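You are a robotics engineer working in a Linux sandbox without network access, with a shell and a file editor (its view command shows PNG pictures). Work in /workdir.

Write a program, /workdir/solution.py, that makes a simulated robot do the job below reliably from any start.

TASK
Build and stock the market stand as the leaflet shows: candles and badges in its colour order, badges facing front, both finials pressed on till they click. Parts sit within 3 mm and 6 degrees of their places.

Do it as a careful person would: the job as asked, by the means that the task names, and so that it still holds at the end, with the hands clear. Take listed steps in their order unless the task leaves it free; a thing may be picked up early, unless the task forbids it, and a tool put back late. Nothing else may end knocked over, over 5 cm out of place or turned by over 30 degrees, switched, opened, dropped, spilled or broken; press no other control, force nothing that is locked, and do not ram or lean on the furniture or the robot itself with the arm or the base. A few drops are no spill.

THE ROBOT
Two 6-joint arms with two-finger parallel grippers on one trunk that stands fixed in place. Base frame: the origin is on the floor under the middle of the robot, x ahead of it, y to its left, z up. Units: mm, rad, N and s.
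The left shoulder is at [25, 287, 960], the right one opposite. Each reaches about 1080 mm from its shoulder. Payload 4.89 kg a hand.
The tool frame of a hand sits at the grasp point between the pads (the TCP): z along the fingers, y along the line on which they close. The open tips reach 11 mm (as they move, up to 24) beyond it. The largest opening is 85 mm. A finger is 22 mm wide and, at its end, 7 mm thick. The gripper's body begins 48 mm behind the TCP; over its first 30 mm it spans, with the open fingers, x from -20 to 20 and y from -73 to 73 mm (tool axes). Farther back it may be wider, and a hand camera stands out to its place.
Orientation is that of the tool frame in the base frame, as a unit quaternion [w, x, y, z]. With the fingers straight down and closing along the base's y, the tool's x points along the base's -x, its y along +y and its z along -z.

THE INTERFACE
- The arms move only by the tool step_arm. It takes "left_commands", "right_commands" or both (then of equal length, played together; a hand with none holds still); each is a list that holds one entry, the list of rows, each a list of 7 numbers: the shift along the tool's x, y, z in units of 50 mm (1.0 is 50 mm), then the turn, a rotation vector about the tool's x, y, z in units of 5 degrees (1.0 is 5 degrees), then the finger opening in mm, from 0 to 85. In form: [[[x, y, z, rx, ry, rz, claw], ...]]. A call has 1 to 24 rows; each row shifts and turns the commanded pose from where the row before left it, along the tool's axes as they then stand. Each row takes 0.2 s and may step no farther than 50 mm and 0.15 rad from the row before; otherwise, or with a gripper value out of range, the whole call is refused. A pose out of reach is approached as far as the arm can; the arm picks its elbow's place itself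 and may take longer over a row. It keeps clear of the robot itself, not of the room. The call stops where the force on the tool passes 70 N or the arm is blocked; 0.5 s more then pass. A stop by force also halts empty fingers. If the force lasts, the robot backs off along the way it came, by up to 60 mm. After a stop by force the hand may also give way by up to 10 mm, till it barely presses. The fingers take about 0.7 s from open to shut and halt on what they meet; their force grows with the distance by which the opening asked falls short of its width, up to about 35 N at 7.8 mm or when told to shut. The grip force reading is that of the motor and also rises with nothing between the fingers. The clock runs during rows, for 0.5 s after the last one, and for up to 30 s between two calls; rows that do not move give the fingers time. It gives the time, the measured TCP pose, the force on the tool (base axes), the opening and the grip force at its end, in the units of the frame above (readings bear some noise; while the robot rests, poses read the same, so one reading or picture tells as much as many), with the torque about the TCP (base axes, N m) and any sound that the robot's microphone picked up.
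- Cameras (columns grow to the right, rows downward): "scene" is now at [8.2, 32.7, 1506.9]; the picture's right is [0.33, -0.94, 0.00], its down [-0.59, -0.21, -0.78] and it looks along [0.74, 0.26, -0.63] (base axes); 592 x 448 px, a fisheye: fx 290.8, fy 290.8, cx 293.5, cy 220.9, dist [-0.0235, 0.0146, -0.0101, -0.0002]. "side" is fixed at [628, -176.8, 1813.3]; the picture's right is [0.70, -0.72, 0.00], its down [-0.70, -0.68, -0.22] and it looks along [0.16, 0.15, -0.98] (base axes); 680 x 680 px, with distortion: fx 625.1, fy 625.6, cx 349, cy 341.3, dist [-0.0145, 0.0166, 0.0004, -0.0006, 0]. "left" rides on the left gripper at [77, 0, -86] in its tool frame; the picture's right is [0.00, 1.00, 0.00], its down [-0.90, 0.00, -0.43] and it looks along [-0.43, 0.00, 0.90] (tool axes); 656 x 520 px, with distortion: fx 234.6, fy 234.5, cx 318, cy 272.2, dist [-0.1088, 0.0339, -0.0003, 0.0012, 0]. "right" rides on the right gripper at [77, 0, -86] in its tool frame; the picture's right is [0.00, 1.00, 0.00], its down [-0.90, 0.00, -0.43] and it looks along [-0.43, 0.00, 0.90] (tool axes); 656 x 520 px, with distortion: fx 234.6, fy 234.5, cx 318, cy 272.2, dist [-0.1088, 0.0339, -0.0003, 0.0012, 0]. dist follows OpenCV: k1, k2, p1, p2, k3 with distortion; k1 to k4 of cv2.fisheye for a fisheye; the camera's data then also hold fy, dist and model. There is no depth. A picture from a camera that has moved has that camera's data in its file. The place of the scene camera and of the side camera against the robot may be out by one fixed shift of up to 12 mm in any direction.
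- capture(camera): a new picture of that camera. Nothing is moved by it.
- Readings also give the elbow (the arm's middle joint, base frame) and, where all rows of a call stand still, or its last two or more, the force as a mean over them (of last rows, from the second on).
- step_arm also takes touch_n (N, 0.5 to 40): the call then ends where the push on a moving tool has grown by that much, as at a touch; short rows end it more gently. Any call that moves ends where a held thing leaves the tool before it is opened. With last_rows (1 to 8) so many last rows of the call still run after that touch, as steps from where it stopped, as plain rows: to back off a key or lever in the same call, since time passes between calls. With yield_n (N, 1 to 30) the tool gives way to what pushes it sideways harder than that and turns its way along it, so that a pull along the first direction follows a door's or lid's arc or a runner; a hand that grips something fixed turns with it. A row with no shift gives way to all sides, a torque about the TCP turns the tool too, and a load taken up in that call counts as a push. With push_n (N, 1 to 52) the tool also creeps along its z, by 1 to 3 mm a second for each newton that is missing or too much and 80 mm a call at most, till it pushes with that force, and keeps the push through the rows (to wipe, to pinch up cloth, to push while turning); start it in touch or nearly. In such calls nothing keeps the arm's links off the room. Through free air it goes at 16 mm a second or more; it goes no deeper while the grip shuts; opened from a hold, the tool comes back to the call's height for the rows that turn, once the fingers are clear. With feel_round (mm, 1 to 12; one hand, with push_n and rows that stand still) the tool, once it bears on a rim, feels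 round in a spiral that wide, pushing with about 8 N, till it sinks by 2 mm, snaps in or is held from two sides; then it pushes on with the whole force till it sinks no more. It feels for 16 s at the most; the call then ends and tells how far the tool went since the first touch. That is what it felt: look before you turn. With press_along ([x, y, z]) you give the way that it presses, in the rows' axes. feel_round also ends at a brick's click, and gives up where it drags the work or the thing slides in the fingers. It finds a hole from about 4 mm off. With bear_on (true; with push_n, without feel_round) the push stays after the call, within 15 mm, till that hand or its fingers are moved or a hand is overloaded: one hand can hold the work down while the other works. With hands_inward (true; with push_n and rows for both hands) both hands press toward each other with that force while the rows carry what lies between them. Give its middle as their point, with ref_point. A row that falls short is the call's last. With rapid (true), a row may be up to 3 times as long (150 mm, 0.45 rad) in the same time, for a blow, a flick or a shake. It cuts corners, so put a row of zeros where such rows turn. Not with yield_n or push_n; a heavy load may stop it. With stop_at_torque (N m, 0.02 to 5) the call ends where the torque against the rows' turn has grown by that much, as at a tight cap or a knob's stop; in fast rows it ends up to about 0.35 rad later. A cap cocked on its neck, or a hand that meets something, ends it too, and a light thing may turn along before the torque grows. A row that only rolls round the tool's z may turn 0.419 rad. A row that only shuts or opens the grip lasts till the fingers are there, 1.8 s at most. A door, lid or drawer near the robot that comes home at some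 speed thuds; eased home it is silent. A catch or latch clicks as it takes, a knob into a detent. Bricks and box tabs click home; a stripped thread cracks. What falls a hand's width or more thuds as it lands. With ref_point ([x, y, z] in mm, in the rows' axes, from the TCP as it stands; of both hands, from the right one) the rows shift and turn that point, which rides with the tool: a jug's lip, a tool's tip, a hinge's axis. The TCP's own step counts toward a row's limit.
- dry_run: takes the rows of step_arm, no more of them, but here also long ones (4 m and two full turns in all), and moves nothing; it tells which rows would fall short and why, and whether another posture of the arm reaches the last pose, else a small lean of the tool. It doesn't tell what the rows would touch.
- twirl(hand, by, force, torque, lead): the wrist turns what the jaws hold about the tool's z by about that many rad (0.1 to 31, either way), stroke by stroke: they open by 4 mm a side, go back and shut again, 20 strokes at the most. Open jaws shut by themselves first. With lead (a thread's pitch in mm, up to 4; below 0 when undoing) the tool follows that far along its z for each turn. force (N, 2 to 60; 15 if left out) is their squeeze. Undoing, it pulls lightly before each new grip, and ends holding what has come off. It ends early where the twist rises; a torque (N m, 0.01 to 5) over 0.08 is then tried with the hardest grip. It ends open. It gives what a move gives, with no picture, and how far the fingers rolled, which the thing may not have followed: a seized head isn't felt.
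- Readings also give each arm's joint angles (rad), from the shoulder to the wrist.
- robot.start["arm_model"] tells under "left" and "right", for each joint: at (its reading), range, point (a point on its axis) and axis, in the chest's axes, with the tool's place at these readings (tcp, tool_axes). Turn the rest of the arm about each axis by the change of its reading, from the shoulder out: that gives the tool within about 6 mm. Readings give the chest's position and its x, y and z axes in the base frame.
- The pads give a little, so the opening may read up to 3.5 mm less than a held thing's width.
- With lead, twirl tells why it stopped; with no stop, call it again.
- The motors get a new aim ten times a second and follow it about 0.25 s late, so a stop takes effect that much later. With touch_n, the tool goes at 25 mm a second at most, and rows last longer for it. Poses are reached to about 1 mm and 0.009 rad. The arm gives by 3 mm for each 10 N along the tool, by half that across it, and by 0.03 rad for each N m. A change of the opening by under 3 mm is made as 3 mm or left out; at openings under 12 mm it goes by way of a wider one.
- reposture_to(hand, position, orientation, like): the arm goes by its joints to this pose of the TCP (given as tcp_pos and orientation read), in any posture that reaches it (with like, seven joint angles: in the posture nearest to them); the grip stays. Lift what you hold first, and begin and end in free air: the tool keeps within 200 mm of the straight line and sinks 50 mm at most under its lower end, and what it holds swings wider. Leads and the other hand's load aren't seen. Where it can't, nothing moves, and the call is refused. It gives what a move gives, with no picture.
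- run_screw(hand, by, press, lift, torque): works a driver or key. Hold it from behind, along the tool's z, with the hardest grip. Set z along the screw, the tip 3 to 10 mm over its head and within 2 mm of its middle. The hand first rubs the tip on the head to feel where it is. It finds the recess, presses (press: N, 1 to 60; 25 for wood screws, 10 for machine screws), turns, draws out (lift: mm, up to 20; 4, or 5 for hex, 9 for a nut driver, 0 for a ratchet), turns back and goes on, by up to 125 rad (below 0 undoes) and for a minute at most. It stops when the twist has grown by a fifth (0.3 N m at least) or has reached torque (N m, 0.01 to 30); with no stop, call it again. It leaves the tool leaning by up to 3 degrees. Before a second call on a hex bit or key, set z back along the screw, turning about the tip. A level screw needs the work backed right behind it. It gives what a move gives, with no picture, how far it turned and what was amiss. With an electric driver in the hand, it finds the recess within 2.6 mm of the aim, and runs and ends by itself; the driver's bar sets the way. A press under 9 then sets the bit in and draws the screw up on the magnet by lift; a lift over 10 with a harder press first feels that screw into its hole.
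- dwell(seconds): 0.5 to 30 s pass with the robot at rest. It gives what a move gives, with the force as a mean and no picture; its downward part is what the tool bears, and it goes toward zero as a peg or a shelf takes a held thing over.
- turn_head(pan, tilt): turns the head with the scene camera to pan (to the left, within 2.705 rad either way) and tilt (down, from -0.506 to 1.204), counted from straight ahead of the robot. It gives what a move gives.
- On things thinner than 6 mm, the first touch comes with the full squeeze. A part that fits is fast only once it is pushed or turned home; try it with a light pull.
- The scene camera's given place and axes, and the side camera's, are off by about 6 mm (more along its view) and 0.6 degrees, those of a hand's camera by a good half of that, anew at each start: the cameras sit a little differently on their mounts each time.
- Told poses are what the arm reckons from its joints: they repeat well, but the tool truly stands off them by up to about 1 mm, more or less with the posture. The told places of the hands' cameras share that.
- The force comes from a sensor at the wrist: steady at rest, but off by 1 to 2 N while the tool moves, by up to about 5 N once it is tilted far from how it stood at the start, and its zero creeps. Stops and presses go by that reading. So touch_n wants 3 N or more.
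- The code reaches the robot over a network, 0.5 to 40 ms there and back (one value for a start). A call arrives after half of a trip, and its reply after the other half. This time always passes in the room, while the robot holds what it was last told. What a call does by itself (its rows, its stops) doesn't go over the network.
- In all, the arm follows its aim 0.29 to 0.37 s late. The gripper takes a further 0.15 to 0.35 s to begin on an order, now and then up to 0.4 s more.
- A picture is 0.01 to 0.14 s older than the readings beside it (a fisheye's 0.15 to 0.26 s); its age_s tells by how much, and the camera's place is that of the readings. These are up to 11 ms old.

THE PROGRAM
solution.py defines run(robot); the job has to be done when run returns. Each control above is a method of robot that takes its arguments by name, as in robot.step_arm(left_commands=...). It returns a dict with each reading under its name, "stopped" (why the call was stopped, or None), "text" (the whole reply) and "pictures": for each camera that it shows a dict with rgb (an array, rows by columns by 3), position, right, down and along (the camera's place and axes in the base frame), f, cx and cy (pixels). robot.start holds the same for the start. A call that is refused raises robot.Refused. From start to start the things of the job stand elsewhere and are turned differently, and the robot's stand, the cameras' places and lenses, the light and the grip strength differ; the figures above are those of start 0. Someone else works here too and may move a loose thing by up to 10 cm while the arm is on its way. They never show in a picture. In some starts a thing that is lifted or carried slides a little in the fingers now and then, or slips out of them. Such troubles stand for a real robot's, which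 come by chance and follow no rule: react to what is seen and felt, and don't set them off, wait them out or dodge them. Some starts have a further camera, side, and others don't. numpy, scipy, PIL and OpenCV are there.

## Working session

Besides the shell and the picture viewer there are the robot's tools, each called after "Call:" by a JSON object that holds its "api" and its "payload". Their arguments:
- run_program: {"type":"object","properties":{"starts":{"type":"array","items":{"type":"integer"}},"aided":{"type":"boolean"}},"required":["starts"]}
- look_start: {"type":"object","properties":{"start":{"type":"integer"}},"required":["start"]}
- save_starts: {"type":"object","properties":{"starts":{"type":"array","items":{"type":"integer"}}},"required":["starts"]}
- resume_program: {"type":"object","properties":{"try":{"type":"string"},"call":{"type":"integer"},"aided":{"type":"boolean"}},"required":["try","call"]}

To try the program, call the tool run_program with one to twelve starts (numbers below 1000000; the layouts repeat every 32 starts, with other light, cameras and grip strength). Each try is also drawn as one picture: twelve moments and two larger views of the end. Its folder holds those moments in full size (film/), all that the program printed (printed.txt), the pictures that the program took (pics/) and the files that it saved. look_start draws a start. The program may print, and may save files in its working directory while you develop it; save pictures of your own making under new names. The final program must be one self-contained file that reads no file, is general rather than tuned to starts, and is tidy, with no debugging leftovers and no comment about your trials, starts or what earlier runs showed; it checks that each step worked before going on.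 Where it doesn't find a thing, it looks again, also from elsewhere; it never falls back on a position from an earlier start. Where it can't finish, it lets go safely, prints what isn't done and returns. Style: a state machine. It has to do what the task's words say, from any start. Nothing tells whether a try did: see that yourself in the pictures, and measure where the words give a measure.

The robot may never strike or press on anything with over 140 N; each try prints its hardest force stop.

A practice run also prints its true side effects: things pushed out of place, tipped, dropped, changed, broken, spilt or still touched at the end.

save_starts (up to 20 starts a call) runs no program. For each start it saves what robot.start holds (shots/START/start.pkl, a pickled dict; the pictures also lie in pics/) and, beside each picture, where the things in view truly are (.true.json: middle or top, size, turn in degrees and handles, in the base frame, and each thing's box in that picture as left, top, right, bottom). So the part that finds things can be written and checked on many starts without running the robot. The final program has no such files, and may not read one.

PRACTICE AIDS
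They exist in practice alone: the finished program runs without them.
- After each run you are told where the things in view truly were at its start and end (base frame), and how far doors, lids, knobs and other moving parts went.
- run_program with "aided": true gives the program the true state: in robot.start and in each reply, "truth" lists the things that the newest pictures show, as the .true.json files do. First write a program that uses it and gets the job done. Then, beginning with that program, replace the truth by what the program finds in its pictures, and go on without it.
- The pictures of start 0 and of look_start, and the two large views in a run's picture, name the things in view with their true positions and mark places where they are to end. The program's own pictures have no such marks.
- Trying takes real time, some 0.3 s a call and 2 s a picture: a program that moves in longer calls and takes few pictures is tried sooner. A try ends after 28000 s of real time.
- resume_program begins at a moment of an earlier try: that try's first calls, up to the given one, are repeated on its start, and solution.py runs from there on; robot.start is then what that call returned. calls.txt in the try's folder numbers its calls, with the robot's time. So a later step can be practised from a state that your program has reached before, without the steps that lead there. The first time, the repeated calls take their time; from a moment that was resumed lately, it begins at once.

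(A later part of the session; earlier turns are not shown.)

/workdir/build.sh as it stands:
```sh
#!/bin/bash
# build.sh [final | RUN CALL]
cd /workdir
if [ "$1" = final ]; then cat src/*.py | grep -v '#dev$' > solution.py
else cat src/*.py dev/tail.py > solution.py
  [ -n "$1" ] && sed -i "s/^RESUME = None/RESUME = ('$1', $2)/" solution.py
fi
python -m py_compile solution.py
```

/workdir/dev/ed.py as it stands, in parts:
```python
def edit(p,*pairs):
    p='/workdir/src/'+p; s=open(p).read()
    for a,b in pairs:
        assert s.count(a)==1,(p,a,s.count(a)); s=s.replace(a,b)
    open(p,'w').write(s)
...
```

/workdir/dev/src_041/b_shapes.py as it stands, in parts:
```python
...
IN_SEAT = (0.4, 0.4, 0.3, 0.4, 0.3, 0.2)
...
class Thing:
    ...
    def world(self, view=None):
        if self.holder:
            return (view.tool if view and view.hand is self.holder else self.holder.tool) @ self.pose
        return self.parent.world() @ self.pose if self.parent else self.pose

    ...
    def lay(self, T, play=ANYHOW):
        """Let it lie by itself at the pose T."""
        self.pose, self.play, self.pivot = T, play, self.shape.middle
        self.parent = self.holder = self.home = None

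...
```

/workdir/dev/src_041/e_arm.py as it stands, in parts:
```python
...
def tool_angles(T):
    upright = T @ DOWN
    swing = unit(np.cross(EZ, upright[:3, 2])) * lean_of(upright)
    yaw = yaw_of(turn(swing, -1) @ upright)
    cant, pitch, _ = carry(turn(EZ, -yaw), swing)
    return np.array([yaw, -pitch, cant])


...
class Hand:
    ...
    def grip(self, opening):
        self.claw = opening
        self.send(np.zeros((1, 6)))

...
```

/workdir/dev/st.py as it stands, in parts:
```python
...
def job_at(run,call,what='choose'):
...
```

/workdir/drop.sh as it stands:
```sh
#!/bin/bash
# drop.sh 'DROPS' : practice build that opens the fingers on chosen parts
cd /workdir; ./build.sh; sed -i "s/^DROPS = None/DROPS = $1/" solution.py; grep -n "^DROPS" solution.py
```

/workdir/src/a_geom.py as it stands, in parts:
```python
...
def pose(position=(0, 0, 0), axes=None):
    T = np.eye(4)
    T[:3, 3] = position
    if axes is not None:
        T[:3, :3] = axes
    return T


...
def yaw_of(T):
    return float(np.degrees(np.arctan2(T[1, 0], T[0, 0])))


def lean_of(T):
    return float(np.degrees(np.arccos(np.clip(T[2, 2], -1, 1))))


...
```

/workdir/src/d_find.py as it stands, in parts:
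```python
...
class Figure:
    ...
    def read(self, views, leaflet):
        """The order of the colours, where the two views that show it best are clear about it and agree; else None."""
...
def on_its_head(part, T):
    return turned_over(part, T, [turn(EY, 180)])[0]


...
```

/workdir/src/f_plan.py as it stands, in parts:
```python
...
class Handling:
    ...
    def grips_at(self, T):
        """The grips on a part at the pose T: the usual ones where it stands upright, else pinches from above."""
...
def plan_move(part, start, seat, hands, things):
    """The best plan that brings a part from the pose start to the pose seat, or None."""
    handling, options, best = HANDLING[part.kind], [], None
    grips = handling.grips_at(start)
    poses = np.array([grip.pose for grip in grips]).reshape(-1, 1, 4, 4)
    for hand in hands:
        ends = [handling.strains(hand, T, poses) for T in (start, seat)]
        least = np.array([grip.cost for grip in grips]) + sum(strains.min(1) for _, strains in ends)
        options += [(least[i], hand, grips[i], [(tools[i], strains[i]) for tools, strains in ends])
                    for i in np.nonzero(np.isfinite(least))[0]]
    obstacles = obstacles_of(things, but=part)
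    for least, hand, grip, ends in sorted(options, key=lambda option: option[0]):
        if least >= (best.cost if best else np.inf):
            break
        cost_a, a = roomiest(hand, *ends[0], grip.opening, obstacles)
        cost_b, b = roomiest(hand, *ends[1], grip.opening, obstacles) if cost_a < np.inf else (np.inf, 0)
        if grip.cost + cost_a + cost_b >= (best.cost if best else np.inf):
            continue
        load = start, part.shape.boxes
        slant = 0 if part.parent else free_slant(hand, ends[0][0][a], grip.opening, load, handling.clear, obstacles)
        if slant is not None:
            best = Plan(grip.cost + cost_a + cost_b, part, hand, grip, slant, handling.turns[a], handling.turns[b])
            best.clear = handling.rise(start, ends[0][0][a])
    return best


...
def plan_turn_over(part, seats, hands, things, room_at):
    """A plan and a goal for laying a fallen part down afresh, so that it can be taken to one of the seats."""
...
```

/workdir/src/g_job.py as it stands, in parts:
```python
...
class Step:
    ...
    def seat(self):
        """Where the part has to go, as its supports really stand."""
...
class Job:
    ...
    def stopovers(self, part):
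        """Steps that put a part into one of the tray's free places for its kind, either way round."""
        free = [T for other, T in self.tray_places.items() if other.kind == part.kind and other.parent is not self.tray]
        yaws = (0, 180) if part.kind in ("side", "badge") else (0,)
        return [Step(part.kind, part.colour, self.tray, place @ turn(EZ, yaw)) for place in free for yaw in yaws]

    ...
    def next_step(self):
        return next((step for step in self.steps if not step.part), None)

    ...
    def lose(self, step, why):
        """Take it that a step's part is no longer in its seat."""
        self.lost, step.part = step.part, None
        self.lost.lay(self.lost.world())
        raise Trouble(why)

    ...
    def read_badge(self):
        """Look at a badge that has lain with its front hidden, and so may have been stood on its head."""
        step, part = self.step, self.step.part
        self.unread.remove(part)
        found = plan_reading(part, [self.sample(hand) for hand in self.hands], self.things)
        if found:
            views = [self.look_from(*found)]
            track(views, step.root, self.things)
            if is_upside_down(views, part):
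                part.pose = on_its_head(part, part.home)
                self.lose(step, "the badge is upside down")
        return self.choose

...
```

```bash
cd /workdir; sed -n '/SWAPPED/,/== red/p' runs/042_start305/log.txt | grep -v "^\. " | cut -c1-190; python swap.py 040_start306 286 040_start302 777 040_start304 297
```

```text
[625 973s p138] SWAPPED
[627 974s p139] again base [772.6  -6.8 740. ] -11.8 [-0.1 -0.1  0.   0.   0.   0. ] 1 0.96
[638 1019s p142] search [739.9 190.4 924.9] 0.93 (82, 437)
[638 1019s p142] print 0.57
[645 1039s p145] print 1.34
[645 1039s p145] found [800.1 296.1 763.6] [-0.4 -0.9  0. ] [-0.  0.  1.]
[645 1039s p145] == cream sign left [ 40.   0. -90.] 1.4 [ 669.  -115.6  852. ]
[654 1072s p147] grasp 36.0 [0.9 0.1 0.5] [-0.1  0.  -0.3]
[678 1117s p150] search [ 661.3 -100.4  852.7] 0.94 (317, 362)
[678 1117s p150] == cream sign right [ 0. 34.  0.] 2.6 base
[688 1134s p152] grasp 16.0 [-0.3 -0.3  0.2] [-0.1 -0.6  0.4]
[698 1151s p154] show [ 0.2  0.1 -0.  -0.  -0.  -0.1] [(94, 109), (117, 140)] [0.2 0.1 0.8]
[701 1155s p155] sight part [ 0.  -0.  -1.8  0.  -0.2 -0.1] (96, 111) root [0.1 0.  0. ] 0.78
[703 1160s p155] sink 8 [ 0.4  4.9 46.3] TOUCH [0.1 0.3 1.6]
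[704 1160s p156] sight part [ 0.2 -0.  -0.  -0.1 -0.3 -0. ] (98, 111) root [ 0.   0.  -0.2] 0.73
[704 1160s p156] gauge [-0.2 -0.1 -0.3 -0.1  0.4 -0. ] off [ 0.7  5.2 46.   0.1 -0.   0.1] (94, 111)
[708 1167s p156] sink 9 [ 0.6  0.  34.3]  [-0.2  0.8  2.9]
[711 1171s p156] sink 9 [-0.2 -0.8 34.1]  [0.4 0.8 2.5]
[714 1174s p156] sink 9 [-0.4  0.6 34. ]  [0.3 0.5 2.3]
[718 1179s p156] sink 9 [-0.4 -0.7 28.4] TOUCH [-0.3  0.7  2.5]
[721 1186s p156] sink 8 [-0.7  4.2 45.6] TOUCH [-0.1  0.2  3.3]
[722 1186s p157] sight part [-0.  -0.  -0.  -0.  -0.2 -0. ] (99, 111) root [0.  0.1 0. ] 0.79
[722 1186s p157] gauge [-0.2 -0.   0.4 -0.   0.1 -0. ] off [-0.1  4.8 46.  -0.2 -0.   0. ] (99, 111)
[726 1192s p157] sink 9 [-1.   0.2 37. ]  [0.3 0.1 8.6]
[731 1200s p157] sink 9 [1.9 0.  0.3]  [-0.6 -0.6  8.5]
[735 1204s p158] verify [ 0.1  0.3 -0.1  0.2 -0.1 -0.2] (113, 130) 0.99
[735 1204s p158] == red finial right [0. 8. 0.] 1.3 base
{('040_start306', 286): 440.9, ('040_start302', 777): 1210.2, ('040_start304', 297): 459.2}
```

Call:
{"api": "resume_program", "payload": {"try": "040_start306", "call": 286}}

```text
start 306: the program ran to its end; ended at 1057 s after 227 calls; force stops 0; side effects: none; picture: runs/044_start306/film.png
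truly, at the start (base frame, mm): stall stand base middle [851.0, 19.0, 750.0], turned 141.0 degrees; stepped side middle [950.0, -340.0, 794.0], turned -90.0 degrees; stepped side middle [950.0, -395.0, 794.0], turned -90.0 degrees; badge shelf middle [850.0, 290.0, 762.0], turned 0.0 degrees; candle shelf middle [850.0, 380.0, 762.0], turned 0.0 degrees; badge card middle [757.0, -276.0, 772.0], turned -90.0 degrees; badge card middle [757.0, -392.0, 772.0], turned -90.0 degrees; badge card middle [757.0, -218.0, 772.0], turned -90.0 degrees; badge card middle [757.0, -334.0, 772.0], turned -90.0 degrees; stall candle middle [825.0, -334.0, 786.0], turned -90.0 degrees; stall candle middle [825.0, -218.0, 786.0], turned -90.0 degrees; stall candle middle [825.0, -392.0, 786.0], turned -90.0 degrees; stall candle middle [825.0, -276.0, 786.0], turned -90.0 degrees; sign post middle [995.0, -215.0, 809.0], turned -90.0 degrees; sign post middle [995.0, -275.0, 809.0], turned -90.0 degrees; stall sign middle [769.0, 222.0, 774.0], turned -173.0 degrees
truly, at the end (base frame, mm): stall stand base middle [773.0, 0.0, 750.0], turned -102.0 degrees; stepped side middle [748.0, -123.0, 798.0], turned -102.0 degrees; stepped side middle [801.0, 122.0, 798.0], turned -102.0 degrees; badge shelf middle [804.0, -7.0, 838.0], turned -102.0 degrees; candle shelf middle [745.0, 6.0, 802.0], turned -102.0 degrees; badge card middle [814.0, 57.0, 863.0], turned -102.0 degrees; badge card middle [804.0, 14.0, 863.0], turned -102.0 degrees; badge card middle [775.0, -220.0, 772.0], turned -91.0 degrees; badge card middle [766.0, -337.0, 772.0], turned -91.0 degrees; stall candle middle [834.0, -338.0, 786.0], turned -91.0 degrees; stall candle middle [836.0, -222.0, 786.0],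 turned -91.0 degrees; stall candle middle [833.0, -396.0, 786.0], turned -91.0 degrees; stall candle middle [835.0, -280.0, 786.0], turned -92.0 degrees; sign post middle [1006.0, -221.0, 809.0], turned -91.0 degrees; sign post middle [1005.0, -281.0, 809.0], turned -91.0 degrees; stall sign middle [769.0, 222.0, 774.0], turned -173.0 degrees
The leaflet shows the badges blue, orange, purple, green and the candles yellow, purple, green, red.
brown side: dev drop
purple badge: dev drop
purple badge: the badge is upside down
purple badge: no grip reaches both the part and its place
purple badge: no grip reaches both the part and its place
purple badge: no grip reaches both the part and its place
purple badge: no grip reaches both the part and its place
purple badge: no grip reaches both the part and its place
purple badge: no grip reaches both the part and its place
purple badge: no grip reaches both the part and its place
purple badge: no grip reaches both the part and its place
Not done: purple badge, green badge, yellow candle, purple candle, green candle, red candle, amber post, amber post, cream sign, red finial, red finial
{'calls': 513, 't': 1056.8, 'pics': 119} 952 425
```

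Call:
{"api": "resume_program", "payload": {"try": "040_start302", "call": 777}}

```text
start 302: the program ran to its end; ended at 1619 s after 223 calls; force stops 0; side effects: none; picture: runs/045_start302/film.png
truly, at the start (base frame, mm): stall stand base middle [860.0, 88.0, 750.0], turned 7.0 degrees; stepped side middle [983.0, -295.0, 794.0], turned -90.0 degrees; stepped side middle [982.0, -350.0, 794.0], turned -90.0 degrees; badge shelf middle [889.0, 309.0, 762.0], turned -7.0 degrees; candle shelf middle [901.0, 399.0, 762.0], turned -7.0 degrees; badge card middle [790.0, -229.0, 772.0], turned -90.0 degrees; badge card middle [789.0, -345.0, 772.0], turned -90.0 degrees; badge card middle [791.0, -171.0, 772.0], turned -90.0 degrees; badge card middle [790.0, -287.0, 772.0], turned -90.0 degrees; stall candle middle [858.0, -288.0, 786.0], turned -90.0 degrees; stall candle middle [859.0, -172.0, 786.0], turned -90.0 degrees; stall candle middle [857.0, -346.0, 786.0], turned -90.0 degrees; stall candle middle [858.0, -230.0, 786.0], turned -90.0 degrees; sign post middle [1029.0, -170.0, 809.0], turned -90.0 degrees; sign post middle [1028.0, -230.0, 809.0], turned -90.0 degrees; stall sign middle [836.0, 238.0, 771.0], turned 179.0 degrees
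truly, at the end (base frame, mm): stall stand base middle [794.0, 27.0, 750.0], turned -88.0 degrees; stepped side middle [791.0, 152.0, 798.0], turned -88.0 degrees; stepped side middle [800.0, -98.0, 798.0], turned -88.0 degrees; badge shelf middle [826.0, 28.0, 838.0], turned -88.0 degrees; candle shelf middle [766.0, 26.0, 802.0], turned -88.0 degrees; badge card middle [820.0, 93.0, 863.0], turned -88.0 degrees; badge card middle [821.0, 49.0, 863.0], turned -88.0 degrees; badge card middle [822.0, 5.0, 863.0], turned -88.0 degrees; badge card middle [824.0, -38.0, 863.0], turned -88.0 degrees; stall candle middle [762.0, 107.0, 803.0], turned -73.0 degrees; stall candle middle [764.0, 53.0, 803.0], turned -46.0 degrees; stall candle middle [766.0, -1.0, 803.0], turned -73.0 degrees; stall candle middle [768.0, -56.0, 803.0], turned -73.0 degrees; sign post middle [822.0, 128.0, 896.0], turned -58.0 degrees; sign post middle [829.0, -72.0, 896.0], turned -59.0 degrees; stall sign middle [825.0, 28.0, 932.0], turned -88.0 degrees
The leaflet shows the badges blue, orange, purple, green and the candles yellow, purple, green, red.
brown side: dev drop
orange badge: dev drop
purple candle: dev drop
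amber post: dev drop
amber post: no grip reaches both the part and its place
cream sign: the part slipped out of the fingers
The stand is built and stocked.
{'calls': 1000, 't': 1619.3, 'pics': 212} 681 218
```

```bash
cd /workdir; sed -n '/SWAPPED/,$p' runs/044_start306/log.txt | grep -v "^\. " | cut -c1-190 | head -34; python - <<'E'
import glob,cv2,numpy as np
t=[cv2.imread(sorted(glob.glob(f'runs/{r}/pics/*.png'),key=lambda f:int(f.split('/')[-1].split('_')[0]))[-k])[0:360,80:580] for r,k in (('042_start305',1),('045_start302',3))]
cv2.imwrite('v/a.png',np.hstack(t))
E
cat dev/states.py | head -50
```

```text
[285 440s p60] SWAPPED
[287 441s p61] again base [774.   -0.7 740. ] -102.2 [0.1 0.4 0.  0.  0.  0.1] 1 0.93
[297 485s p64] search [789.4 -66.3 947.2] 0.0 (0, 102)
[297 485s p64] print 0.0
[304 500s p67] print 0.0
[304 500s p67] found [864.4 -92.7 743.1] [ 0.5 -0.9 -0. ] [0. 0. 1.]
[304 500s p67] == purple badge right [-90.  50.  -0.] 7.6 tray
[313 527s p69] grasp 36.1 [-0.5 -0.3  0.5] [-1.  -0.6  0.5]
[322 542s p71] show [-0.8  0.1 -0.7  0.4  0.7 -0.1] [(45, 45), (45, 45)] [-0.3 -0.2 -0.2]
[325 546s p72] sight part [-0.1 -0.  -0.  -0.   0.3  0.1] (45, 45) root [0.1 0.3 0. ] 0.92
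[327 548s p73] sight part [ 0.   0.1 -0.   0.  -0.  -0. ] (45, 45) root [ 0.1  0.1 -0. ] 0.77
[329 554s p73] sink 8 [-0.5  4.1 12.7] TOUCH [0.8 0.5 2.4]
[330 554s p74] sight part [-0.  -0.1  0.7 -0.2  0.1  0. ] (45, 45) root [ 0.1 -0.3 -0.1] 0.69
[330 554s p74] gauge [-0.  -0.4 -0.3 -0.4  0.1  0.1] off [-0.2  3.3 12.2 -0.6  0.1  0.3] (45, 45)
[336 562s p74] sink 9 [ 0.3 -0.  -0.2]  [-1.6 -1.   9.1]
[341 567s p75] verify [ 0.4  0.2 -0.2  0.6 -0.4  0. ] (55, 60) 0.94
[345 576s p76] print -0.34
[345 576s p76] TROUBLE read_badge the badge is upside down
[349 584s p77] again base [774.1  -0.7 740. ] -102.1 [0.  0.1 0.  0.  0.  0. ] 1 0.9
[351 587s p78] again tray [ 879.  -304.9  740. ] -90.0 [-1.1  0.1  0.   0.  -0.   0.1] 1 1.0
[358 597s p81] search [ 761.8 -218.1  766.7] 0.94 (132, 146)
[362 636s p81] nudge right [  0. -36.   0.] [  0. -18.   0.] [10.2  0.   0.4] False [-0.1 -0.8  0.6] [-0.1  0.4  1.5]
[365 639s p81] TROUBLE nudge no grip reaches both the part and its place
[368 642s p82] again base [773.9  -0.6 740. ] -102.2 [-0.1 -0.2  0.   0.   0.  -0.1] 1 0.78
[370 645s p83] again tray [ 879.1 -304.9  740. ] -90.0 [-0.   0.1  0.   0.  -0.  -0. ] 1 0.96
[378 656s p86] search [ 765.3 -217.1  772.4] 1.0 (60, 68)
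[382 695s p86] nudge right [-45. -36.  -0.] [-45. -18.   0.] [12.2  4.8  0.4] False [ 0.6  0.  -0.3] [ 0.1 -0.3  1.4]
[385 699s p86] TROUBLE nudge no grip reaches both the part and its place
[389 704s p87] again base [773.8  -0.8 740. ] -102.1 [ 0.2 -0.   0.   0.   0.   0.1] 1 0.93
[392 708s p88] again tray [ 878.8 -305.1  740. ] -90.0 [ 0.2 -0.3  0.   0.  -0.   0. ] 1 0.97
[399 718s p91] search [ 764.4 -217.8  774.9] 1.0 (66, 76)
[403 756s p91] nudge right [ -0. -36.   0.] [ -0. -18.   0.] [ 5.3 12.   0.4] False [-0.2  0.1 -0.3] [-0.3 -0.1  1.4]
[406 760s p91] TROUBLE nudge no grip reaches both the part and its place
[410 764s p92] again base [773.9  -0.9 740. ] -102.1 [0.1 0.1 0.  0.  0.  0. ] 1 0.95
# states.py RUN...: replay runs with their own code; dump the world at each choose that has a loose part, and at each seek_part
import sys,pickle,os,numpy as np
for run in sys.argv[1:]:
    if os.path.exists(f'/workdir/dev/st/{run}.pkl'): continue
    G={'__name__':'sol'}; exec(compile(open(f'/workdir/runs/{run}/solution.py').read(),'sol','exec'),G)
    G['OFFLINE']=1; G['log']=lambda *a,**k:None; G['print']=lambda *a,**k:None
    V=G['View']; init=V.__init__
    def vinit(s,*a): init(s,*a); s.call=G['CLOCK']['calls']
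    V.__init__=vinit
    J=G['Job']; job=G['DropJob' if G.get('DROPS') else 'Job'](G['Recorder'](None,G['load_record'](run))); out=[]
    def dump(what,part,views=()):
        T=job.things
        out.append(dict(what=what,call=G['CLOCK']['calls'],part=T.index(part),
            things=[(t.kind,t.colour,t.pose,T.index(t.parent) if t.parent else None,t.holder.name if t.holder else None,t.pivot,t.play,t.home,job.tray_places.get(t)) for t in T],
            steps=[(str(s),s.place,T.index(s.part) if s.part else None) for s in job.steps],area=getattr(job,'area',None),
            views=[(v.call,v.hand.name,v.opening,v.wobble) for v in views],hands={h.name:(h.mount,h.gain,h.tool) for h in job.hands}))
    ch=J.choose
    def choose(s):
        if G['CLOCK']['calls']>1500: raise SystemError
        step=next((t for t in s.steps if not t.part),None)
        loose=[p for p in s.parts_for(step) if not p.parent] if step else []
        if loose or (step and s.mishaps and s.parts_for(step)): dump('choose',(loose or s.parts_for(step))[0])
        return ch(s)
    J.choose=choose; sp=G['seek_part']
    def seek(views,part,*a): dump('seek',part,views); return sp(views,part,*a)
    G['seek_part']=seek
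    try: job.run()
    except SystemError as e: pass
    pickle.dump((out,job.room_at(G['level_grid'](*G['WORK_AREA'],G['CELL'],740.))),open(f'/workdir/dev/st/{run}.pkl','wb')); print(run,len(out),G['CLOCK'],flush=True)
```

View /workdir/v/a.png

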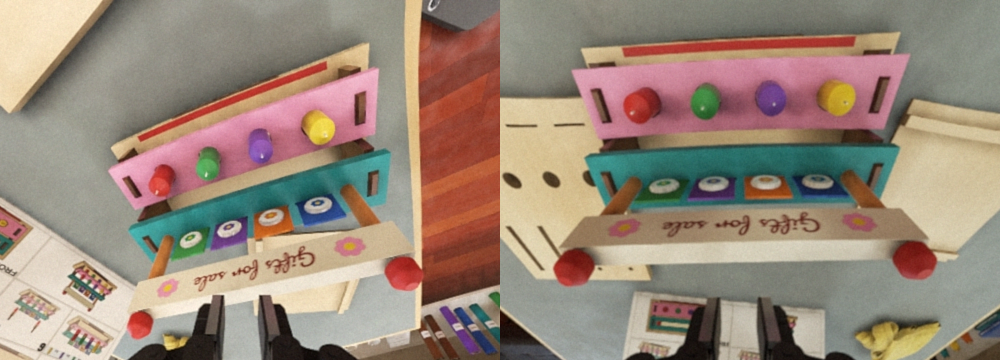

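```bash
cd /workdir; cat > /tmp/u9.py <<'E'
exec(open('/workdir/dev/st.py').read())
def show(p): return p and (round(float(p.cost),1),p.hand.name,p.grip.pose[:3,3].round(),p.grip.width,p.slant,p.grip.grounded)
for run,call in (('040_start306',304),('040_start304',315),('040_start300',303),('040_start308',278)):
    J,b=job_at(run,call,'choose'); step=J.next_step(); so=J.stopovers(b)
    for st in so[-2:]+[step]:
        b.lay(on_its_head(b,st.seat()),IN_SEAT); t=time.time()
        p,g=plan_turn_over(b,[step.seat()]+[s.seat() for s in so],J.hands,J.things,J.room_at)
        print(run,st.root.kind,round(yaw_of(st.seat())),show(p),p and (tool_angles(b.world()@p.grip.pose).round(),tool_angles(g@p.grip.pose).round(),g[:3,3].round(),g[2,1].round()),round(time.time()-t,1))
E
time python /tmp/u9.py
```

```text
040_start306 tray -90 None None 3.4
040_start306 tray 90 None None 3.4
040_start306 base -102 None None 3.7
040_start304 tray -90 None None 5.2
040_start304 tray 90 None None 5.0
040_start304 base -86 None None 4.5
040_start300 tray -90 None None 8.7
040_start300 tray 90 None None 10.2
040_start300 base -90 None None 7.9
040_start308 tray -90 None None 3.2
040_start308 tray 90 None None 3.2
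040_start308 base -30 None None 3.2
real	1m3.091s
user	1m3.024s
sys	0m0.124s
```

```bash
cd /workdir; cat > /tmp/e5.py <<'E'
exec(open('/workdir/dev/ed.py').read())
edit('f_plan.py',
('''    grips = handling.grips_at(start)
''','''    grips = handling.grips_at(start) + (handling.grips_at(seat) if lean_of(start) > 150 else [])
'''))
E
python /tmp/e5.py; time python /tmp/u9.py
```

```text
040_start306 tray -90 (7.8, 'right', array([  0., -21.,  13.]), 36, 0, False) (array([-0., 50.,  0.]), array([120., -40.,   0.]), array([ 686., -436.,  741.]), np.float64(-1.0)) 11.5
040_start306 tray 90 (6.4, 'right', array([ 0., 21., 13.]), 36, 0, False) (array([-0., 50.,  0.]), array([120., -40.,  -0.]), array([ 686., -436.,  745.]), np.float64(1.0)) 9.3
040_start306 base -102 None None 7.6
040_start304 tray -90 (7.6, 'right', array([  0., -21.,  13.]), 36, 0, False) (array([ 0., 50.,  0.]), array([-90., -40.,   0.]), array([ 700., -448.,  741.]), np.float64(-1.0)) 14.8
040_start304 tray 90 (6.2, 'right', array([ 0., 21., 13.]), 36, 0, False) (array([ 0., 50.,  0.]), array([ 90., -40.,   0.]), array([ 700., -392.,  745.]), np.float64(1.0)) 16.2
040_start304 base -86 None None 10.3
040_start300 tray -90 (7.6, 'right', array([  0., -21.,  13.]), 36, 0, False) (array([-0., 50., -0.]), array([-90., -40.,   0.]), array([ 660., -488.,  741.]), np.float64(-1.0)) 24.5
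040_start300 tray 90 (6.3, 'right', array([ 0., 21., 13.]), 36, 0, False) (array([-0., 50., -0.]), array([ 90., -40.,   0.]), array([ 660., -432.,  745.]), np.float64(1.0)) 23.9
040_start300 base -90 None None 20.3
040_start308 tray -90 (7.8, 'right', array([  0., -21.,  13.]), 36, 0, False) (array([-0., 50., -0.]), array([120., -40.,   0.]), array([ 686., -396.,  741.]), np.float64(-1.0)) 9.9
040_start308 tray 90 (6.3, 'right', array([ 0., 21., 13.]), 36, 0, False) (array([-0., 50., -0.]), array([120., -40.,  -0.]), array([ 686., -396.,  745.]), np.float64(1.0)) 8.5
040_start308 base -30 (11.6, 'left', array([ 0., 25., 14.]), 36, 0, True) (array([ 60., -50.,  -0.]), array([-60.,  40.,   0.]), array([ 686., -396.,  745.]), np.float64(1.0)) 11.6
real	2m49.678s
user	2m49.747s
sys	0m0.092s
```

```bash
cd /workdir; cat > /tmp/e6.py <<'E'
exec(open('/workdir/dev/ed.py').read())
edit('g_job.py',
('''                part.pose = on_its_head(part, part.home)
                self.lose(step, "the badge is upside down")
''','''                print(f"{step}: it is upside down and has to be turned over")
                part.lay(on_its_head(part, part.world()), IN_SEAT)
                step.part = None
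'''))
E
python /tmp/e6.py; grep -n "def read_badge" -A16 src/g_job.py; python swap.py 040_start306 286 040_start310 991 040_start304 297
```

```text
595:    def read_badge(self):
596-        """Look at a badge that has lain with its front hidden, and so may have been stood on its head."""
597-        step, part = self.step, self.step.part
598-        self.unread.remove(part)
599-        found = plan_reading(part, [self.sample(hand) for hand in self.hands], self.things)
600-        if found:
601-            views = [self.look_from(*found)]
602-            track(views, step.root, self.things)
603-            if is_upside_down(views, part):
604-                print(f"{step}: it is upside down and has to be turned over")
605-                part.lay(on_its_head(part, part.world()), IN_SEAT)
606-                step.part = None
607-        return self.choose
608-
609-    def press_down(self):
610-        """Press on top of the part with the shut fingers, which also tells how high it stands."""
611-        step = self.step
{('040_start306', 286): 440.9, ('040_start310', 991): 1847.5, ('040_start304', 297): 459.2}
```

Call:
{"api": "resume_program", "payload": {"try": "040_start306", "call": 286}}

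```text
start 306: the program ran to its end; ended at 1244 s after 494 calls; force stops 0; side effects: none; picture: runs/046_start306/film.png
truly, at the start (base frame, mm): stall stand base middle [851.0, 19.0, 750.0], turned 141.0 degrees; stepped side middle [950.0, -340.0, 794.0], turned -90.0 degrees; stepped side middle [950.0, -395.0, 794.0], turned -90.0 degrees; badge shelf middle [850.0, 290.0, 762.0], turned 0.0 degrees; candle shelf middle [850.0, 380.0, 762.0], turned 0.0 degrees; badge card middle [757.0, -276.0, 772.0], turned -90.0 degrees; badge card middle [757.0, -392.0, 772.0], turned -90.0 degrees; badge card middle [757.0, -218.0, 772.0], turned -90.0 degrees; badge card middle [757.0, -334.0, 772.0], turned -90.0 degrees; stall candle middle [825.0, -334.0, 786.0], turned -90.0 degrees; stall candle middle [825.0, -218.0, 786.0], turned -90.0 degrees; stall candle middle [825.0, -392.0, 786.0], turned -90.0 degrees; stall candle middle [825.0, -276.0, 786.0], turned -90.0 degrees; sign post middle [995.0, -215.0, 809.0], turned -90.0 degrees; sign post middle [995.0, -275.0, 809.0], turned -90.0 degrees; stall sign middle [769.0, 222.0, 774.0], turned -173.0 degrees
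truly, at the end (base frame, mm): stall stand base middle [773.0, 0.0, 750.0], turned -102.0 degrees; stepped side middle [748.0, -123.0, 798.0], turned -102.0 degrees; stepped side middle [801.0, 122.0, 798.0], turned -102.0 degrees; badge shelf middle [803.0, -7.0, 838.0], turned -102.0 degrees; candle shelf middle [746.0, 6.0, 802.0], turned -102.0 degrees; badge card middle [814.0, 58.0, 863.0], turned -102.0 degrees; badge card middle [804.0, 15.0, 863.0], turned -102.0 degrees; badge card middle [795.0, -28.0, 863.0], turned -102.0 degrees; badge card middle [787.0, -72.0, 863.0], turned -102.0 degrees; stall candle middle [762.0, 87.0, 803.0], turned -87.0 degrees; stall candle middle [751.0, 34.0, 803.0], turned -87.0 degrees; stall candle middle [740.0, -19.0, 803.0], turned -72.0 degrees; stall candle middle [728.0, -73.0, 803.0], turned -87.0 degrees; sign post middle [782.0, -105.0, 896.0], turned -87.0 degrees; sign post middle [825.0, 91.0, 896.0], turned -57.0 degrees; stall sign middle [803.0, -7.0, 932.0], turned 78.0 degrees
The leaflet shows the badges blue, orange, purple, green and the candles yellow, purple, green, red.
brown side: dev drop
purple badge: dev drop
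purple badge: it is upside down and has to be turned over
The stand is built and stocked.
{'calls': 780, 't': 1244.2, 'pics': 164} 886 104
```

```bash
cd /workdir; sed -n 63,100p dev/tail.py; ./drop.sh '([[4,5,6,7],[14]], 17, [])'; grep -n "^DROPS" solution.py
```

```text
DROPS = None
class DropJob(Job):
    def __init__(s, robot):
        Job.__init__(s, robot)
        s.chance = np.random.default_rng(int(np.asarray(robot.start['pictures']['left']['rgb'], np.int64).sum()))
        s.drops = [int(s.chance.choice(d)) for d in DROPS[0]]; s.shows = [int(s.chance.choice(d)) for d in DROPS[2]]; log('DROPS', s.drops, s.shows); s.all = None
    def bring(s):
        s.all = s.all or list(s.steps)
        i = s.all.index(s.step) if s.step in s.all else -1
        if i in s.drops:
            s.drops.remove(i); hand = s.hand
            up, over, _ = route(hand, hand.within_reach(s.seated_tool(s.step.depth + SAG)), s.things)
            h = s.chance.uniform(0.3, 1) * (up[2, 3] - hand.tool[2, 3])
            if s.chance.random() < 0.4: hand.go(up); L = hand.line(up, over); hand.follow(L[:1 + int(s.chance.random() * len(L) * .8)])
            else: hand.rise(h)
            log('DROP', str(s.step), round(h), hand.load.middle()); hand.grip(s.plan.grip.width + 5); hand.let_go(); hand.send(np.zeros((5, 6)))
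            raise Trouble('dev drop')
        if i in s.shows:
            s.shows.remove(i); return s.show
        return Job.bring(s)
    def give_up(s):
        step = next((t for t in s.steps if not t.part), None)
        if not step or step.kind not in ('badge', 'candle', 'finial'): return Job.give_up(s)
        log('SKIP', str(step)); print('SKIP', step); s.steps.remove(step); s.mishaps = 0
        if s.hand.load and s.find_resting_place(): s.set_down()
        if s.hand.load: return None
        s.lost = None
        if s.plan and s.hand is s.plan.hand and distance(s.hand.tool, s.grip_pose()) < s.plan.clear: s.withdraw()
        return s.choose
    def choose(s):
        if sum(1 for t in s.steps if t.part) >= DROPS[1]: return s.finish
        return Job.choose(s)
def measure(J, robot):
    found = plan_push(J.base, J.hands, J.things)
    if not found or not all(s.part for s in J.steps): return
    hand, push = found; B = J.base.pose; hand.claw = 0.0
    J.travel(hand, hand.within_reach(B @ shift(-50, -15) @ STANDOFF @ push))
    hand.go(hand.within_reach(B @ shift(-50, -22, -48) @ push), 8.0)
2668:DROPS = ([[4,5,6,7],[14]], 17, [])
2668:DROPS = ([[4,5,6,7],[14]], 17, [])
```

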